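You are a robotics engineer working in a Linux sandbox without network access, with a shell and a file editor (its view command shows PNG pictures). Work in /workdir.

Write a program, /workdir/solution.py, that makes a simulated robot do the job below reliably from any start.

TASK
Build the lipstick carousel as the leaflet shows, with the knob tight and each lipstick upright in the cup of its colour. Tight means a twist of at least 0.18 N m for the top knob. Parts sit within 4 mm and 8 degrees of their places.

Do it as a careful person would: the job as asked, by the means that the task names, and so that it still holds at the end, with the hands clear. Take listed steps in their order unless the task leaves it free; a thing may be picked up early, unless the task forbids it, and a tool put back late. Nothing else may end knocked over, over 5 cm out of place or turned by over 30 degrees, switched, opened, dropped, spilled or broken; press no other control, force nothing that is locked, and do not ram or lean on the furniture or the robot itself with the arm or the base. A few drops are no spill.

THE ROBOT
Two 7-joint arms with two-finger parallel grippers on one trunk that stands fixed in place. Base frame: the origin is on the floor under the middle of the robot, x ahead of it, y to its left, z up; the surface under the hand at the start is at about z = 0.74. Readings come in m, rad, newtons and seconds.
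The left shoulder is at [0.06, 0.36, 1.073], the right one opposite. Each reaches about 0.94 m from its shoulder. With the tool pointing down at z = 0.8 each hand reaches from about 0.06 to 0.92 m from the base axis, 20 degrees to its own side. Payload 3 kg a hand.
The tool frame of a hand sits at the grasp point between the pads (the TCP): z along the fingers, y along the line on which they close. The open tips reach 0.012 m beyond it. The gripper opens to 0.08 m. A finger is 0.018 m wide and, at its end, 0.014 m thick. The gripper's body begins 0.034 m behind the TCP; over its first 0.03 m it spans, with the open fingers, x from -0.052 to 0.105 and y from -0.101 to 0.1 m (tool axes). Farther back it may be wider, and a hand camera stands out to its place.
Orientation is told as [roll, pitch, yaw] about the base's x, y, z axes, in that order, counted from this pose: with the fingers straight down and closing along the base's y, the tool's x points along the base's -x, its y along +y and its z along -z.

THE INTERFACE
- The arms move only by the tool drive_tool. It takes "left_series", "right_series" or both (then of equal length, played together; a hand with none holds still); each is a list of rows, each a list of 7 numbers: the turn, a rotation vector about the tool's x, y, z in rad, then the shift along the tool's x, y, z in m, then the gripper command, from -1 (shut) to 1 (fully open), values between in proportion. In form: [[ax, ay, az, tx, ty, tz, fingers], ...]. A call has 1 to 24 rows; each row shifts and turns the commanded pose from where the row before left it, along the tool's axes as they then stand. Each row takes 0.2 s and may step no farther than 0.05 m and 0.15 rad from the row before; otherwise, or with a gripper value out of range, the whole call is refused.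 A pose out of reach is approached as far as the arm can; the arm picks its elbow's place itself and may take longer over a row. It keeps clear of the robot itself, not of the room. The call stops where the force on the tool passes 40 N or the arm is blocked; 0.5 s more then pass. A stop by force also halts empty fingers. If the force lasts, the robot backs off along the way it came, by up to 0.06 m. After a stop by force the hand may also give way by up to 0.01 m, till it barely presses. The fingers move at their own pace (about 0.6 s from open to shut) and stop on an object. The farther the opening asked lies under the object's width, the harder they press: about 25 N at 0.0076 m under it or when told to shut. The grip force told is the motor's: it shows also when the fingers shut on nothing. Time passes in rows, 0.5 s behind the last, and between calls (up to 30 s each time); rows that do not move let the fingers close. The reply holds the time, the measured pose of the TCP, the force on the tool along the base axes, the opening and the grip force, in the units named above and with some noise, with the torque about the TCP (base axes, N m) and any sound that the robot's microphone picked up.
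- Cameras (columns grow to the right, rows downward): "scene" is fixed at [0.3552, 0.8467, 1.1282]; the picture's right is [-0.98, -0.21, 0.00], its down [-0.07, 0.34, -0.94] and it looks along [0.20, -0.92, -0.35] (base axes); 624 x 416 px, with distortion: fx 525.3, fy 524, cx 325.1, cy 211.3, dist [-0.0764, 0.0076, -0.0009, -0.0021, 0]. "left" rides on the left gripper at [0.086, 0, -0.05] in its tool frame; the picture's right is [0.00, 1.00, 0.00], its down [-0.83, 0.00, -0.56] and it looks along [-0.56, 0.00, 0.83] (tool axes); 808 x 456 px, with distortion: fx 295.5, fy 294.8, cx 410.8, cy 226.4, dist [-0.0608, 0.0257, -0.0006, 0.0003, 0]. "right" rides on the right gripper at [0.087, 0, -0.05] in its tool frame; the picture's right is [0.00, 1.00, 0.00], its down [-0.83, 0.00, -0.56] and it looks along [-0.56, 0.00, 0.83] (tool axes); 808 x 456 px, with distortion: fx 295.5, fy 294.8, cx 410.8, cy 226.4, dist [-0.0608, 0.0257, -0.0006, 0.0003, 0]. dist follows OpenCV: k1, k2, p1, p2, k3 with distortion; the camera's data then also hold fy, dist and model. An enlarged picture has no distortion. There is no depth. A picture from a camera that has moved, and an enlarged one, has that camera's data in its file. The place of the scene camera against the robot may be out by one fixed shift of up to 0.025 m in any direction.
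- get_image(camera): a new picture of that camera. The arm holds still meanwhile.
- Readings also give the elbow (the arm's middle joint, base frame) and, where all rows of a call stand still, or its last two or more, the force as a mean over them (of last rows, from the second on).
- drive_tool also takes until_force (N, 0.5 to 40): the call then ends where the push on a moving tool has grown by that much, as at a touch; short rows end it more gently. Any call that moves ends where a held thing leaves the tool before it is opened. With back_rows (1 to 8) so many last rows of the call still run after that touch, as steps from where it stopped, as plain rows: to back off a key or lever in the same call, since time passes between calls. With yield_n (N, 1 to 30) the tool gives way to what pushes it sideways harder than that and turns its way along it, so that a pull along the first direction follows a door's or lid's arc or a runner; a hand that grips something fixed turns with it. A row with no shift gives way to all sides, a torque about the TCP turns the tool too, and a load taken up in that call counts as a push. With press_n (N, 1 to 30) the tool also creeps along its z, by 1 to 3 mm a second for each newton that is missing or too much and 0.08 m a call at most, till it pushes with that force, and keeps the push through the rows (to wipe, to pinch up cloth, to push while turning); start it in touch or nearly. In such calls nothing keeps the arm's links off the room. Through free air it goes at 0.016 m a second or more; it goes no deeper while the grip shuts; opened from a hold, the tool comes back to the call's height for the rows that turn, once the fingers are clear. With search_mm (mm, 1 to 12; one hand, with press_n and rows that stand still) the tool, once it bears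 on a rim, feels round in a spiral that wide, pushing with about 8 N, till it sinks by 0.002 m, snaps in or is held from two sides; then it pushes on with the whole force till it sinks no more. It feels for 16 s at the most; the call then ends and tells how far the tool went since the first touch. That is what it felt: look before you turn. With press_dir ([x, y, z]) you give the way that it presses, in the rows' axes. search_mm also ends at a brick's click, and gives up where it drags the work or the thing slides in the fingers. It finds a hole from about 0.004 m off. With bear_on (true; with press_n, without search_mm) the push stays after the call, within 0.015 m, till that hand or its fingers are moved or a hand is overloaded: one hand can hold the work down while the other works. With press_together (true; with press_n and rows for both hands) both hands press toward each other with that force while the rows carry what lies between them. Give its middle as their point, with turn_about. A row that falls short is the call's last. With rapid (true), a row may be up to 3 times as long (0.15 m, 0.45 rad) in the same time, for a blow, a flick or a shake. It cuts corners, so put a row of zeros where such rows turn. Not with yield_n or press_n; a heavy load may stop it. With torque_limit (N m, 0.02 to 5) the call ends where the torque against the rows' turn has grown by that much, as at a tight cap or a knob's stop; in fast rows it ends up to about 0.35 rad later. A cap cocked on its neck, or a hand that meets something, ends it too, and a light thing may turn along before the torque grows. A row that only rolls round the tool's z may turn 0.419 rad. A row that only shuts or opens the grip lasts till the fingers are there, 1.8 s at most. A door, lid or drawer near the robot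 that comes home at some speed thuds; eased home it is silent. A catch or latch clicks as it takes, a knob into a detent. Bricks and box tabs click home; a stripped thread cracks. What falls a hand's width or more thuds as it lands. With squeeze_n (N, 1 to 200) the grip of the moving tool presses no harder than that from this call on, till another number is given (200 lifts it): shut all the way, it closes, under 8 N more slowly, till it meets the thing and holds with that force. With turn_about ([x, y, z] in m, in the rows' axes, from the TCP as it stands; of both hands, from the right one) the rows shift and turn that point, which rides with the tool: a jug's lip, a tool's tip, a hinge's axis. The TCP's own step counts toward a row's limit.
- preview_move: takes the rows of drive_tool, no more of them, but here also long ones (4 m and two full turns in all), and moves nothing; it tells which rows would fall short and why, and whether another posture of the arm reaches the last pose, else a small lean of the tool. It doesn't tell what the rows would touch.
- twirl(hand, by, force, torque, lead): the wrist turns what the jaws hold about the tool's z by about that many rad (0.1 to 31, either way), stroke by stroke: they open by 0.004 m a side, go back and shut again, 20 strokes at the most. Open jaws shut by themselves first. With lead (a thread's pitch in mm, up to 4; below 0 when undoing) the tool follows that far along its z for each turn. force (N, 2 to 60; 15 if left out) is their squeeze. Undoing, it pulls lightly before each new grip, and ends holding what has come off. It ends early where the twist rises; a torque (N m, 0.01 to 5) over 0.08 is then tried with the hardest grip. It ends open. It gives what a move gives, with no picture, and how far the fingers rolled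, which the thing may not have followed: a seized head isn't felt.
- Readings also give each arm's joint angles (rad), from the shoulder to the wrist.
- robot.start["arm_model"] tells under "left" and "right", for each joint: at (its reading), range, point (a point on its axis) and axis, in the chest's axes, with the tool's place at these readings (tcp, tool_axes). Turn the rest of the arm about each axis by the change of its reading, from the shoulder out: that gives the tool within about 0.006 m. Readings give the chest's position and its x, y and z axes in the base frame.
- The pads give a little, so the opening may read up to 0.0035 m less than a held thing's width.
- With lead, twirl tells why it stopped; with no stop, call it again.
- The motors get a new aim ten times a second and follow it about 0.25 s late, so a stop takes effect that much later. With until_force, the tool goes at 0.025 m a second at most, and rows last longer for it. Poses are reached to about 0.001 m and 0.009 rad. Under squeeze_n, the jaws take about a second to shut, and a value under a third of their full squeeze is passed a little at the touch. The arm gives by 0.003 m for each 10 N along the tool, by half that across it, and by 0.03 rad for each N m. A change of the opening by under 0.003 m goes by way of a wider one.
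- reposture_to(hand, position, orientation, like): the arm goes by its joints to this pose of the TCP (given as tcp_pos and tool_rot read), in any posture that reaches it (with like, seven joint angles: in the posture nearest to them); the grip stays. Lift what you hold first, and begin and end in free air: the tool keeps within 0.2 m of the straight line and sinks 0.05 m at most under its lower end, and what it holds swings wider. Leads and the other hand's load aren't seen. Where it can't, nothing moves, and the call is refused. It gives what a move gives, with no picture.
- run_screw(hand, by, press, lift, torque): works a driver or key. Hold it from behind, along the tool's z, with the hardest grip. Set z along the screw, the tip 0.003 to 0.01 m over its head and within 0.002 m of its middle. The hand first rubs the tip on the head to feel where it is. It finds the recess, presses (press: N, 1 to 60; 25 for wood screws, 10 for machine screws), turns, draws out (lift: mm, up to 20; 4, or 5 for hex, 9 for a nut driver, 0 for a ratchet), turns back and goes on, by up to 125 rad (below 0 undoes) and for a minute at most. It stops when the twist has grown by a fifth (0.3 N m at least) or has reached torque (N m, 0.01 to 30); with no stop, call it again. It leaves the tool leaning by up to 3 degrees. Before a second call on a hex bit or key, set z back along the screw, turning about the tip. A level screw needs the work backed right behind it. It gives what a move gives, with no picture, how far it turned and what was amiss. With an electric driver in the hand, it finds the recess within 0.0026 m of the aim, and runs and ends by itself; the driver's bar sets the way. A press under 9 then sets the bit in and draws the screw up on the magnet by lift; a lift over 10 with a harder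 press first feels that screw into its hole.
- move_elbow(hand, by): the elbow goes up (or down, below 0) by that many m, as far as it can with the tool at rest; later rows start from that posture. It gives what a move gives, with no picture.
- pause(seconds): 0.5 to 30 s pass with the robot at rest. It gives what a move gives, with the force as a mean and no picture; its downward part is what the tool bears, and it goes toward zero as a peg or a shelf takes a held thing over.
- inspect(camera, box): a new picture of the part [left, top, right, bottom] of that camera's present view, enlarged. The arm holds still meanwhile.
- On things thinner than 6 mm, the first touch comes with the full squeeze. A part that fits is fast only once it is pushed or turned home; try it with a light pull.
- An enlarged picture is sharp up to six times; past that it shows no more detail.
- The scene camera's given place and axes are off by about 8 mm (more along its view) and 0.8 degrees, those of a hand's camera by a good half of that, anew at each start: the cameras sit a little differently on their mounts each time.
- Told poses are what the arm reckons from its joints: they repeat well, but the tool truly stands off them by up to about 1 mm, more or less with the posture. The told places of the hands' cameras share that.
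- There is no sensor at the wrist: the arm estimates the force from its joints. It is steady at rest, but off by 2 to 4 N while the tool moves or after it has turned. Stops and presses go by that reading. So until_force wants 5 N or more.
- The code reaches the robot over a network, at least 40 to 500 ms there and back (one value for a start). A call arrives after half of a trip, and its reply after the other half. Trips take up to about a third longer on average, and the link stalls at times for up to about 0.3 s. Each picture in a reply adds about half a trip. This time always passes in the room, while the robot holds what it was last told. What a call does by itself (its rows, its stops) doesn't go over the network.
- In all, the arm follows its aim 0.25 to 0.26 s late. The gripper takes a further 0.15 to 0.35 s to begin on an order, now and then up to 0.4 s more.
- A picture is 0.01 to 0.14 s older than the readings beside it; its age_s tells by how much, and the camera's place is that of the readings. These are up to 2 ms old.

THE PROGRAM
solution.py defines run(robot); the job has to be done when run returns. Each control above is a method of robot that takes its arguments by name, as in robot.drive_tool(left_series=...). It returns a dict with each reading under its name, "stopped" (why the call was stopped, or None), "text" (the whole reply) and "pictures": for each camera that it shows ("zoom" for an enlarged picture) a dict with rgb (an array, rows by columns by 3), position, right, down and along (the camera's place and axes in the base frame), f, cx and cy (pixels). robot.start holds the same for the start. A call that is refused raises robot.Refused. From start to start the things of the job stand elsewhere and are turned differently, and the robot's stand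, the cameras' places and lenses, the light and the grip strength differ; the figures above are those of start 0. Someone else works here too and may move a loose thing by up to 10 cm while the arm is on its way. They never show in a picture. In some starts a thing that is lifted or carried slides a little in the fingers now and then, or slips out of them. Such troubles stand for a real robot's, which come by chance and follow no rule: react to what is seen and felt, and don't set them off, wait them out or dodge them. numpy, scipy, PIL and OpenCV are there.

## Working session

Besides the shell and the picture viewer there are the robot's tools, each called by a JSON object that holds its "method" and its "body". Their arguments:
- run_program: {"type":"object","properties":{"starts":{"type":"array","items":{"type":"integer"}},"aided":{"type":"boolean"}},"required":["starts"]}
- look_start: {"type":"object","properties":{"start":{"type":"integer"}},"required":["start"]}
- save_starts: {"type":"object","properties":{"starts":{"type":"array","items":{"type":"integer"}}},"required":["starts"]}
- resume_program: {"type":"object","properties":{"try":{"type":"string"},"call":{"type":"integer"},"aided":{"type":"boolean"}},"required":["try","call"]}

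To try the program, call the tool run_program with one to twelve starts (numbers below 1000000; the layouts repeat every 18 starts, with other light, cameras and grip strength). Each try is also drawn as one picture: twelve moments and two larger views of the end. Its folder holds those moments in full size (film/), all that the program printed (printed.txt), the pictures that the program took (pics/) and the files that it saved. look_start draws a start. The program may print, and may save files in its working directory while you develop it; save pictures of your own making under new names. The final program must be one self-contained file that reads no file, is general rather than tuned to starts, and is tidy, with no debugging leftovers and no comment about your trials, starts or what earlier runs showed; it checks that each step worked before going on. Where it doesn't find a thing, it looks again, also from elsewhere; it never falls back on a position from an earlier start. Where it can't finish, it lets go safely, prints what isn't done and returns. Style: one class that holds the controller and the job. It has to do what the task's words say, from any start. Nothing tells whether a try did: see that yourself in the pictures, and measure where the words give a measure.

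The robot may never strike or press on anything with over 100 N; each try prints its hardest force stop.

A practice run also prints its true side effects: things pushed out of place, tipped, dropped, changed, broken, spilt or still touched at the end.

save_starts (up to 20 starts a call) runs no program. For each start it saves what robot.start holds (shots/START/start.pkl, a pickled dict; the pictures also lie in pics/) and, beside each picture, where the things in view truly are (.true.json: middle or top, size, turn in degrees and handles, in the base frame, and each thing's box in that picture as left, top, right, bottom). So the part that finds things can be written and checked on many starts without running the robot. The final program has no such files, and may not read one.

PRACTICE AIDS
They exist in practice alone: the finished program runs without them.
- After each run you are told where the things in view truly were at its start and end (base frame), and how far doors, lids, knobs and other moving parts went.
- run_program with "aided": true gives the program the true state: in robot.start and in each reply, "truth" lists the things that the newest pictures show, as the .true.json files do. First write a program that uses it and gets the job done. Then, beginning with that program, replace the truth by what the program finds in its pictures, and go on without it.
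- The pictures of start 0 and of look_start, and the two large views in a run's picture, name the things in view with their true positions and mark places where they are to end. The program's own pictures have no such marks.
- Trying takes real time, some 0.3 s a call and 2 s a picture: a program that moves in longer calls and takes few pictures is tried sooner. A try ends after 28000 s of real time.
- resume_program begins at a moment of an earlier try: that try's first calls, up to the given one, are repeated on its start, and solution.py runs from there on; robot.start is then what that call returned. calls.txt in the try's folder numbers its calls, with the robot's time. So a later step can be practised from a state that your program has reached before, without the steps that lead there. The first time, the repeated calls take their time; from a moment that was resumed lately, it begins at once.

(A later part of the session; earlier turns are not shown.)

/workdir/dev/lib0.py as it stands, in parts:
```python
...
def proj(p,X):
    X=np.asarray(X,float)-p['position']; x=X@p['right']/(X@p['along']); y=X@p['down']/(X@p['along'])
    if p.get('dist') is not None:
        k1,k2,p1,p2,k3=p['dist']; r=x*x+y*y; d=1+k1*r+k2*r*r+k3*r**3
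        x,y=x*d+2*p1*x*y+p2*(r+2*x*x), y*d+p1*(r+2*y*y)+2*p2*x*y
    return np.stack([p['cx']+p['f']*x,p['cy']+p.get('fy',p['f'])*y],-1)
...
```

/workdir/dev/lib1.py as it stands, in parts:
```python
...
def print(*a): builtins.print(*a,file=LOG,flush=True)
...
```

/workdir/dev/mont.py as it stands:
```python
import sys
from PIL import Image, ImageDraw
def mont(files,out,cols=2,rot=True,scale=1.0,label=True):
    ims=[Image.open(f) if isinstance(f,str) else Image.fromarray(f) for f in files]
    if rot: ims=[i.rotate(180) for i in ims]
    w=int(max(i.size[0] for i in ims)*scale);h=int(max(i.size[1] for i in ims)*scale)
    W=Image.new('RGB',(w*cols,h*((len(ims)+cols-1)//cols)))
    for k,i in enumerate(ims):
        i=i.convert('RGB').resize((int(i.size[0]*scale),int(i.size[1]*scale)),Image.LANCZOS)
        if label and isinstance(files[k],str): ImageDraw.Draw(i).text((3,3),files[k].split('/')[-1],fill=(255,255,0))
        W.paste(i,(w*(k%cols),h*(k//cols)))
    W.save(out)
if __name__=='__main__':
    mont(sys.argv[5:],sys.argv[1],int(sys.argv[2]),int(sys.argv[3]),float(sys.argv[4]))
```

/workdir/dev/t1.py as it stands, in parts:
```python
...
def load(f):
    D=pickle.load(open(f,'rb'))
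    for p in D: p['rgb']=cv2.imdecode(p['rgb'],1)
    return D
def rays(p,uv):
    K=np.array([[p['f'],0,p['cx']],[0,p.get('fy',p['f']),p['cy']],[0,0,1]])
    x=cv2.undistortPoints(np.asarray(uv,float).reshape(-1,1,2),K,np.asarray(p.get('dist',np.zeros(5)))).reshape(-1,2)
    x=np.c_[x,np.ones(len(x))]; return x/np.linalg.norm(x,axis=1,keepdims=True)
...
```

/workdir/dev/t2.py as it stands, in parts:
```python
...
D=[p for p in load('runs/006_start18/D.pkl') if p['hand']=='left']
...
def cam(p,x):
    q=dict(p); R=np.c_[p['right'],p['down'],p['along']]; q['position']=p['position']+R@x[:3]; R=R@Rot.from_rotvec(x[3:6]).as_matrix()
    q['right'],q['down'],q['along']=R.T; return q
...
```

View /workdir/my/a.png

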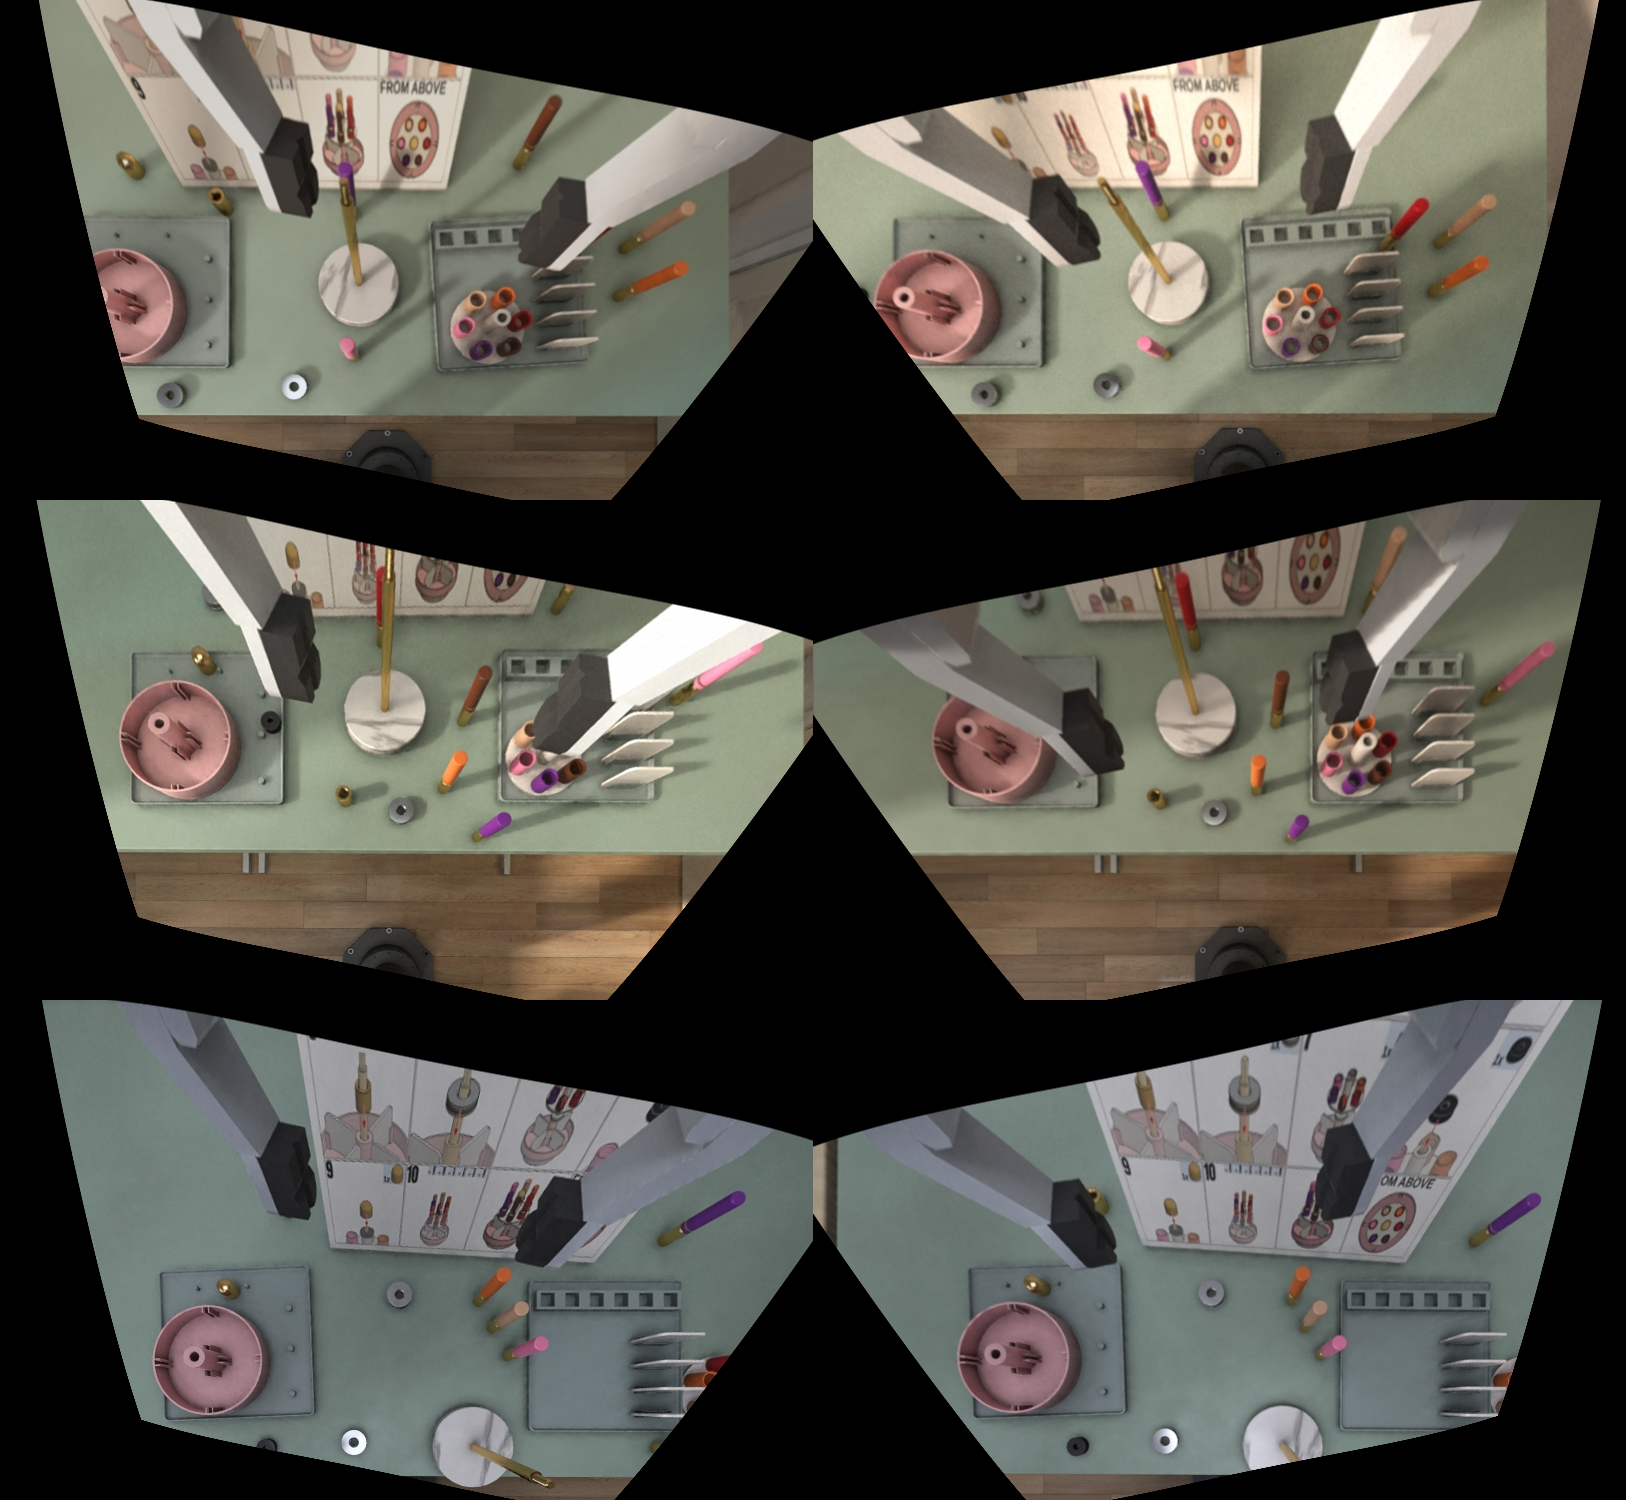

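```bash
cd /workdir; cat > dev/t4.py <<'E'
import sys; sys.path.insert(0,'dev')
from t2 import *
v,nv,parts=pickle.load(open('my/geo.pkl','rb'))
def top(p,c,z,half,n,grid):
    q=cam(p,v[:6]); t=(np.arange(n)-n/2)*2*half/n
    y,x=np.meshgrid(c[1]-t,c[0]-t); uv=proj(q,np.dstack([x,y,0*x+z])).astype(np.float32)
    im=np.clip(cv2.remap(p['rgb'],uv[...,0],uv[...,1],2)*1.5,0,255).astype(np.uint8)
    g=np.round(np.arange(-half,half-1e-9,grid)/(2*half/n)+n/2).astype(int)
    im[g,::4]=(0,255,255); im[::4,g]=(0,255,255); return im
Z=lambda t:[p for p in D if p['tag']==t]
pc=np.array(parts['pink'][0]); cc=parts['cream'][0]
ims=[top(Z('pink')[1],pc+[0.05,0,0],0.768,0.04,520,0.005),top(Z('cream')[2],cc,0.767,0.065,520,0.005),top(Z('cream')[0],cc,0.767,0.065,520,0.005),
top(Z('survey')[1],[0.65,0.23],0.748,0.15,520,0.01),top(Z('survey')[4],[0.65,0.23],0.748,0.15,520,0.01)]
DR=[p for p in load('runs/006_start18/D.pkl') if p['hand']=='right' and p['tag']=='survey']
v[:6]=np.array([2.97,-2.36,-0.54,-1.65,-3.57,-6.1])*1e-3
ims.append(top(DR[1],[0.63,-0.31],0.748,0.15,520,0.01))
mont(ims,'my/a.png',3,0,1)
# leaflet corners from start 0
def ray(f,u):
    import json
    p={k:np.array(x) for k,x in json.load(open(f)).items()}; d=rays(p,[u])[0]; return p['position'],np.c_[p['right'],p['down'],p['along']]@d
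def tri(L):
    A=sum(np.eye(3)-np.outer(d,d) for c,d in L); b=sum((np.eye(3)-np.outer(d,d))@c for c,d in L); return np.linalg.solve(A,b).round(4)
a='runs/002_start0/pics/002_left.json'; s='start0/pics/000_scene.json'
print(tri([ray(a,(565,119)),ray(s,(140,268))]),tri([ray(a,(187,120)),ray(s,(239,192))]),tri([ray(a,(571,393)),ray(s,(30,101))]),tri([ray(a,(184,392)),ray(s,(166,75))]))
E
python3 dev/t4.py
```

```text
[0.794  0.1837 0.7555] [ 0.7867 -0.221   0.7564] [0.941  0.192  1.0139] [ 0.9506 -0.2378  1.0114]
```

View /workdir/my/a.png

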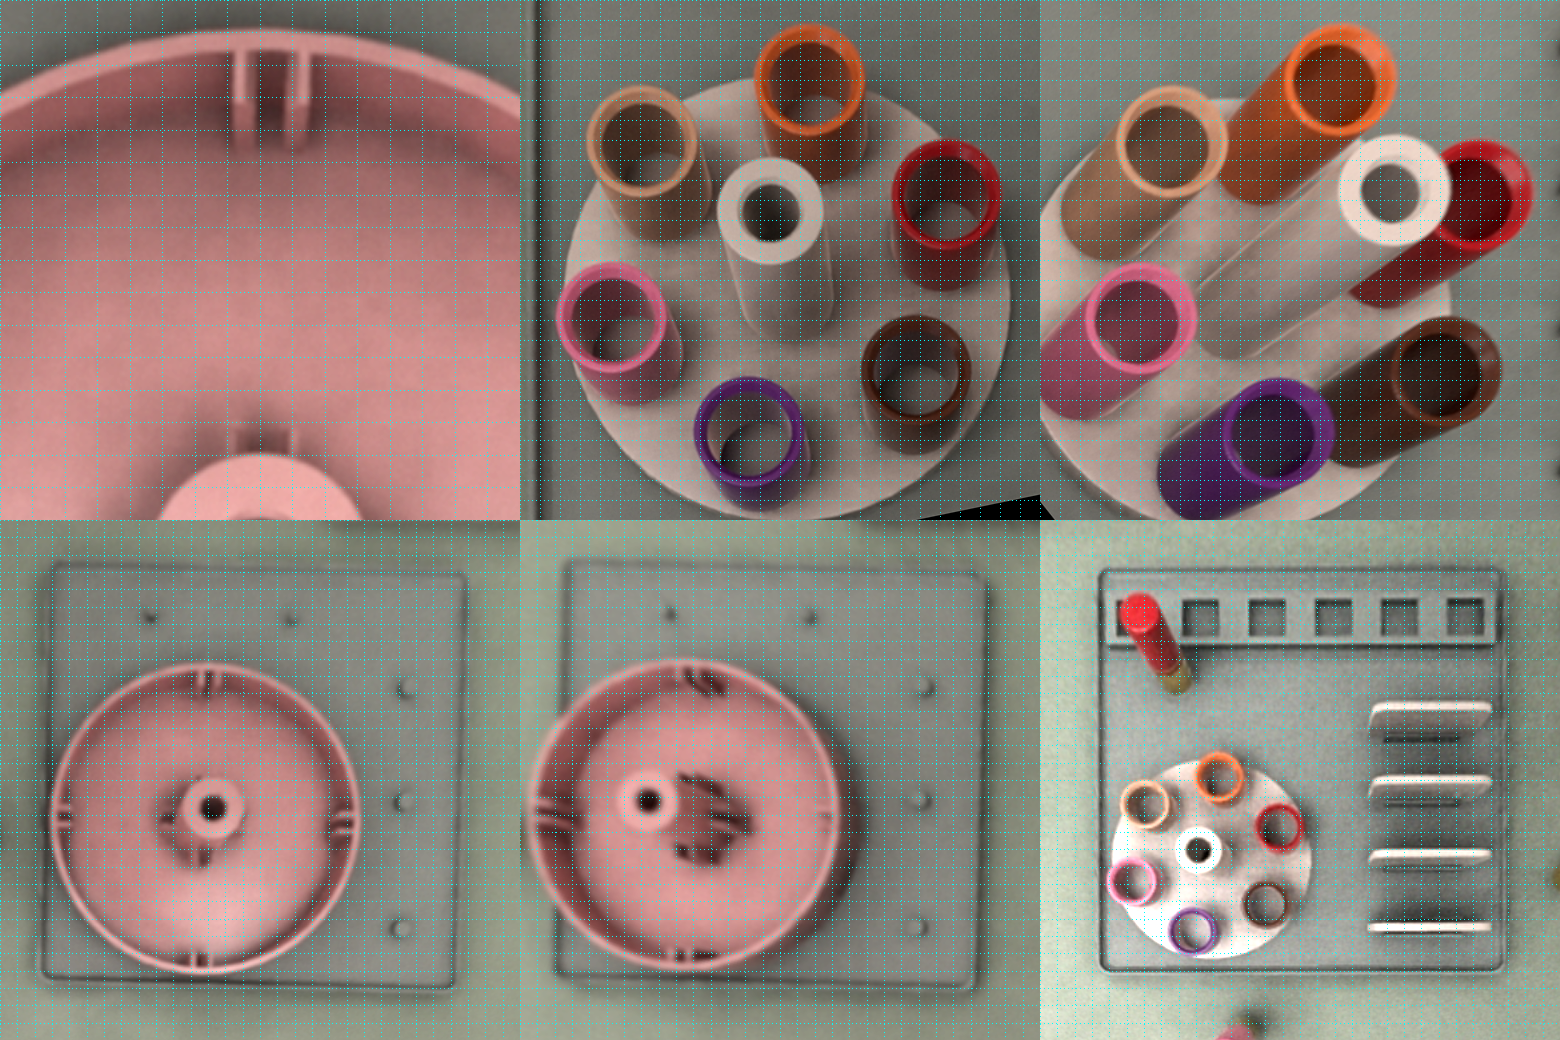

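```bash
cd /workdir && ls -la . dev my | head -120 && cat dev/lib0.py dev/lib1.py dev/truth.py
```

```text
.:
total 44
drwxr-xr-x  8 agent agent 4096 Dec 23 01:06 .
drwxr-xr-x 22 root  root  4096 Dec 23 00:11 ..
drwxr-xr-x  2 agent agent 4096 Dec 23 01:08 dev
drwxr-xr-x  2 agent agent 4096 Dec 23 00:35 my
drwxr-xr-x  2 agent agent 4096 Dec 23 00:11 pics
drwxr-xr-x 15 agent agent 4096 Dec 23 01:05 runs
drwxr-xr-x 26 agent agent 4096 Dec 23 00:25 shots
-rw-r--r--  1 agent agent 4894 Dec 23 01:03 solution.py
drwxr-xr-x  3 agent agent 4096 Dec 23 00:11 start0

dev:
total 44
drwxr-xr-x 2 agent agent 4096 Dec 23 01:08 .
drwxr-xr-x 8 agent agent 4096 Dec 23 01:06 ..
-rw-r--r-- 1 agent agent 2787 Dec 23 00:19 lib0.py
-rw-r--r-- 1 agent agent 1482 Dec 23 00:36 lib1.py
-rw-r--r-- 1 agent agent  792 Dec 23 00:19 mont.py
-rw-r--r-- 1 agent agent  252 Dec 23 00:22 mp.py
-rw-r--r-- 1 agent agent 2260 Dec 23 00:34 t1.py
-rw-r--r-- 1 agent agent 2223 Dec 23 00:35 t2.py
-rw-r--r-- 1 agent agent 2779 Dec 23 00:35 t3.py
-rw-r--r-- 1 agent agent 1655 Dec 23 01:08 t4.py
-rw-r--r-- 1 agent agent  815 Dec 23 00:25 truth.py

my:
total 6840
drwxr-xr-x 2 agent agent    4096 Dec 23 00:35 .
drwxr-xr-x 8 agent agent    4096 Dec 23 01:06 ..
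-rw-r--r-- 1 agent agent 1804419 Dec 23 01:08 a.png
-rw-r--r-- 1 agent agent 2133428 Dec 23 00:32 b.png
-rw-r--r-- 1 agent agent    2398 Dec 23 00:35 geo.pkl
-rw-r--r-- 1 agent agent 3045393 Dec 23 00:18 scenes0.png
-rw-r--r-- 1 agent agent     176 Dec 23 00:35 x18.npy
import numpy as np, cv2, pickle
from scipy.spatial.transform import Rotation as Rot
R0=np.diag([-1.,1.,-1.])
def rpy(r,p,y): return Rot.from_euler('xyz',[r,p,y]).as_matrix()@R0
class P:
    def __init__(s,robot):
        s.r=robot; s.last=robot.start; s.g={'left':1.,'right':1.}; s.n=0
    def pose(s,h): return np.array(s.last[h+'_tcp_pos']), rpy(*s.last[h+'_tool_rot'])
    def rows(s,h,p1,R1,step=0.045,turn=0.14,p0=None,Ra=None):
        if p0 is None: p0,Ra=s.pose(h)
        rv=Rot.from_matrix(Ra.T@R1).as_rotvec()
        n=int(max(1,np.ceil(np.linalg.norm(p1-p0)/step),np.ceil(np.linalg.norm(rv)/turn)))
        out=[];R=Ra
        for i in range(n):
            out.append([*(rv/n),*(R.T@(p1-p0)/n),s.g[h]]); R=R@Rot.from_rotvec(rv/n).as_matrix()
        return [[float(v) for v in r] for r in out]
    def go(s,h,p,R=None,step=0.045,**k):
        if R is None: R=s.pose(h)[1]
        rows=s.rows(h,np.array(p,float),R,step)
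        for i in range(0,len(rows),24):
            s.last=s.r.drive_tool(**{h+'_series':rows[i:i+24]},**k)
        q,Q=s.pose(h)
        print('go',h,np.round(p,4),'err',np.round((q-p)*1000,1),np.round(Rot.from_matrix(R.T@Q).as_rotvec(),4),s.last['stopped'],'t',s.last['t'],'F',s.last[h+'_force'],'w',s.last[h+'_grip_width'],list(s.last.get('pictures',{})))
        return s.last
    def pic(s,c,name=None):
        r=s.r.get_image(camera=c); p=r['pictures'][c]; p['truth']=r.get('truth')
        if name: pickle.dump(p,open(name+'.pkl','wb'))
        return p
    def zoom(s,c,box,name=None):
        r=s.r.inspect(camera=c,box=[int(round(b)) for b in box]); p=r['pictures']['zoom']; p['truth']=r.get('truth')
        if name: pickle.dump(p,open(name+'.pkl','wb'))
        return p
def proj(p,X):
    X=np.asarray(X,float)-p['position']; x=X@p['right']/(X@p['along']); y=X@p['down']/(X@p['along'])
    if p.get('dist') is not None:
        k1,k2,p1,p2,k3=p['dist']; r=x*x+y*y; d=1+k1*r+k2*r*r+k3*r**3
        x,y=x*d+2*p1*x*y+p2*(r+2*x*x), y*d+p1*(r+2*y*y)+2*p2*x*y
    return np.stack([p['cx']+p['f']*x,p['cy']+p.get('fy',p['f'])*y],-1)
CAM=np.array([0.0865,0,-0.05]); TILT=np.arctan2(0.5615,0.8275)
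def look_pose(target,dist,yaw,slant):
    "camera axis through target; slant from the vertical"
    R=rpy(0,TILT-slant,yaw)
    along=R@np.array([-np.sin(TILT),0,np.cos(TILT)])
    c=np.array(target)-dist*along
    return c-R@CAM,R
def zoom_at(s,h,X,half,name=None):
    p,R=s.pose(h); c=s.r.start['pictures'][h]
    cam=dict(c); cam['position']=p+R@CAM; cam['right']=R[:,1]; cam['along']=R@np.array([-np.sin(TILT),0,np.cos(TILT)]); cam['down']=np.cross(cam['along'],cam['right'])
    u=proj(cam,X); d=(np.array(X)-cam['position'])@cam['along']; r=half*c['f']/d
    return s.zoom(h,[max(0,u[0]-r),max(0,u[1]-r),min(808,u[0]+r),min(456,u[1]+r)],name)
import builtins
LOG=open('log.txt','w')
def print(*a): builtins.print(*a,file=LOG,flush=True)
class Q(P):
    def __init__(s,robot):
        P.__init__(s,robot); s.cmd={h:s.pose(h) for h in s.g}
        for h in s.g: s.g[h]=-1. if s.last[h+'_grip_force']>3 else s.last[h+'_grip_width']/0.04-1
    def show(s,h,tag):
        r=s.last; extra=[l for l in r['text'].split('\n') if not l.startswith(('left_','right_','chest','t:','left joints','right joints'))]
        print(tag,'t',r['t'],r[h+'_tcp_pos'],r[h+'_tool_rot'],'F',r[h+'_force'],'T',r[h+'_wrist_torque'],'w',r[h+'_grip_width'],r[h+'_grip_force'],extra or '')
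    def go(s,h,p,R=None,step=0.045,tag=None,**k):
        p0,Ra=s.cmd[h]; p=np.array(p,float)
        if R is None: R=Ra
        rows=s.rows(h,p,R,step,p0=p0,Ra=Ra)
        for i in range(0,len(rows),24):
            s.last=s.r.drive_tool(**{h+'_series':rows[i:i+24]},**k)
            if s.last['stopped']: break
        s.cmd[h]=s.pose(h) if s.last['stopped'] or np.linalg.norm(s.pose(h)[0]-p)>0.004 else (p,R)
        if tag or s.last['stopped']: s.show(h,tag)
        return s.last
    def grip(s,h,w,tag=None,**k):
        s.g[h]=w/0.04-1; s.last=s.r.drive_tool(**{h+'_series':[[0,0,0,0,0,0,s.g[h]]]*2},**k)
        if tag: s.show(h,tag)
    def truth(s,name):
        r=s.r.inspect(camera='scene',box=[230,100,400,260])
        print([(t['name'],t['centre'],t['yaw'],t['tilt'],t['foot_top_z']) for t in r['truth'] if name in t['name'] or 'base' in t['name']])
import json,glob,pickle
def truth(s):
    T={}
    for f in glob.glob(f'/workdir/shots/{s}/pics/*.true.json'):
        for t in json.load(open(f))['things']:
            T[(t['name'],tuple(t['centre']) if 'centre' in t else 0)]=t
    return sorted(T.values(),key=lambda t:t['name'])
if __name__=='__main__':
  import sys
  for s in map(int,sys.argv[1:]):
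    d=pickle.load(open(f'/workdir/shots/{s}/start.pkl','rb'))
    print('==',s,d['left_tcp_pos'],d['right_tcp_pos'],d['chest position'],d['pictures']['scene']['position'])
    print('; '.join(f"{t['name'].replace('new ','').replace(' lipstick','').replace('turntable','').replace('thrust ','')} {t['centre'][0]},{t['centre'][1]},{t['foot_top_z'][0]}"+(f" y{t['yaw']:.0f}" if 'lipstick' not in t['name'] and 'bear' not in t['name'] else '') for t in truth(s)))
```

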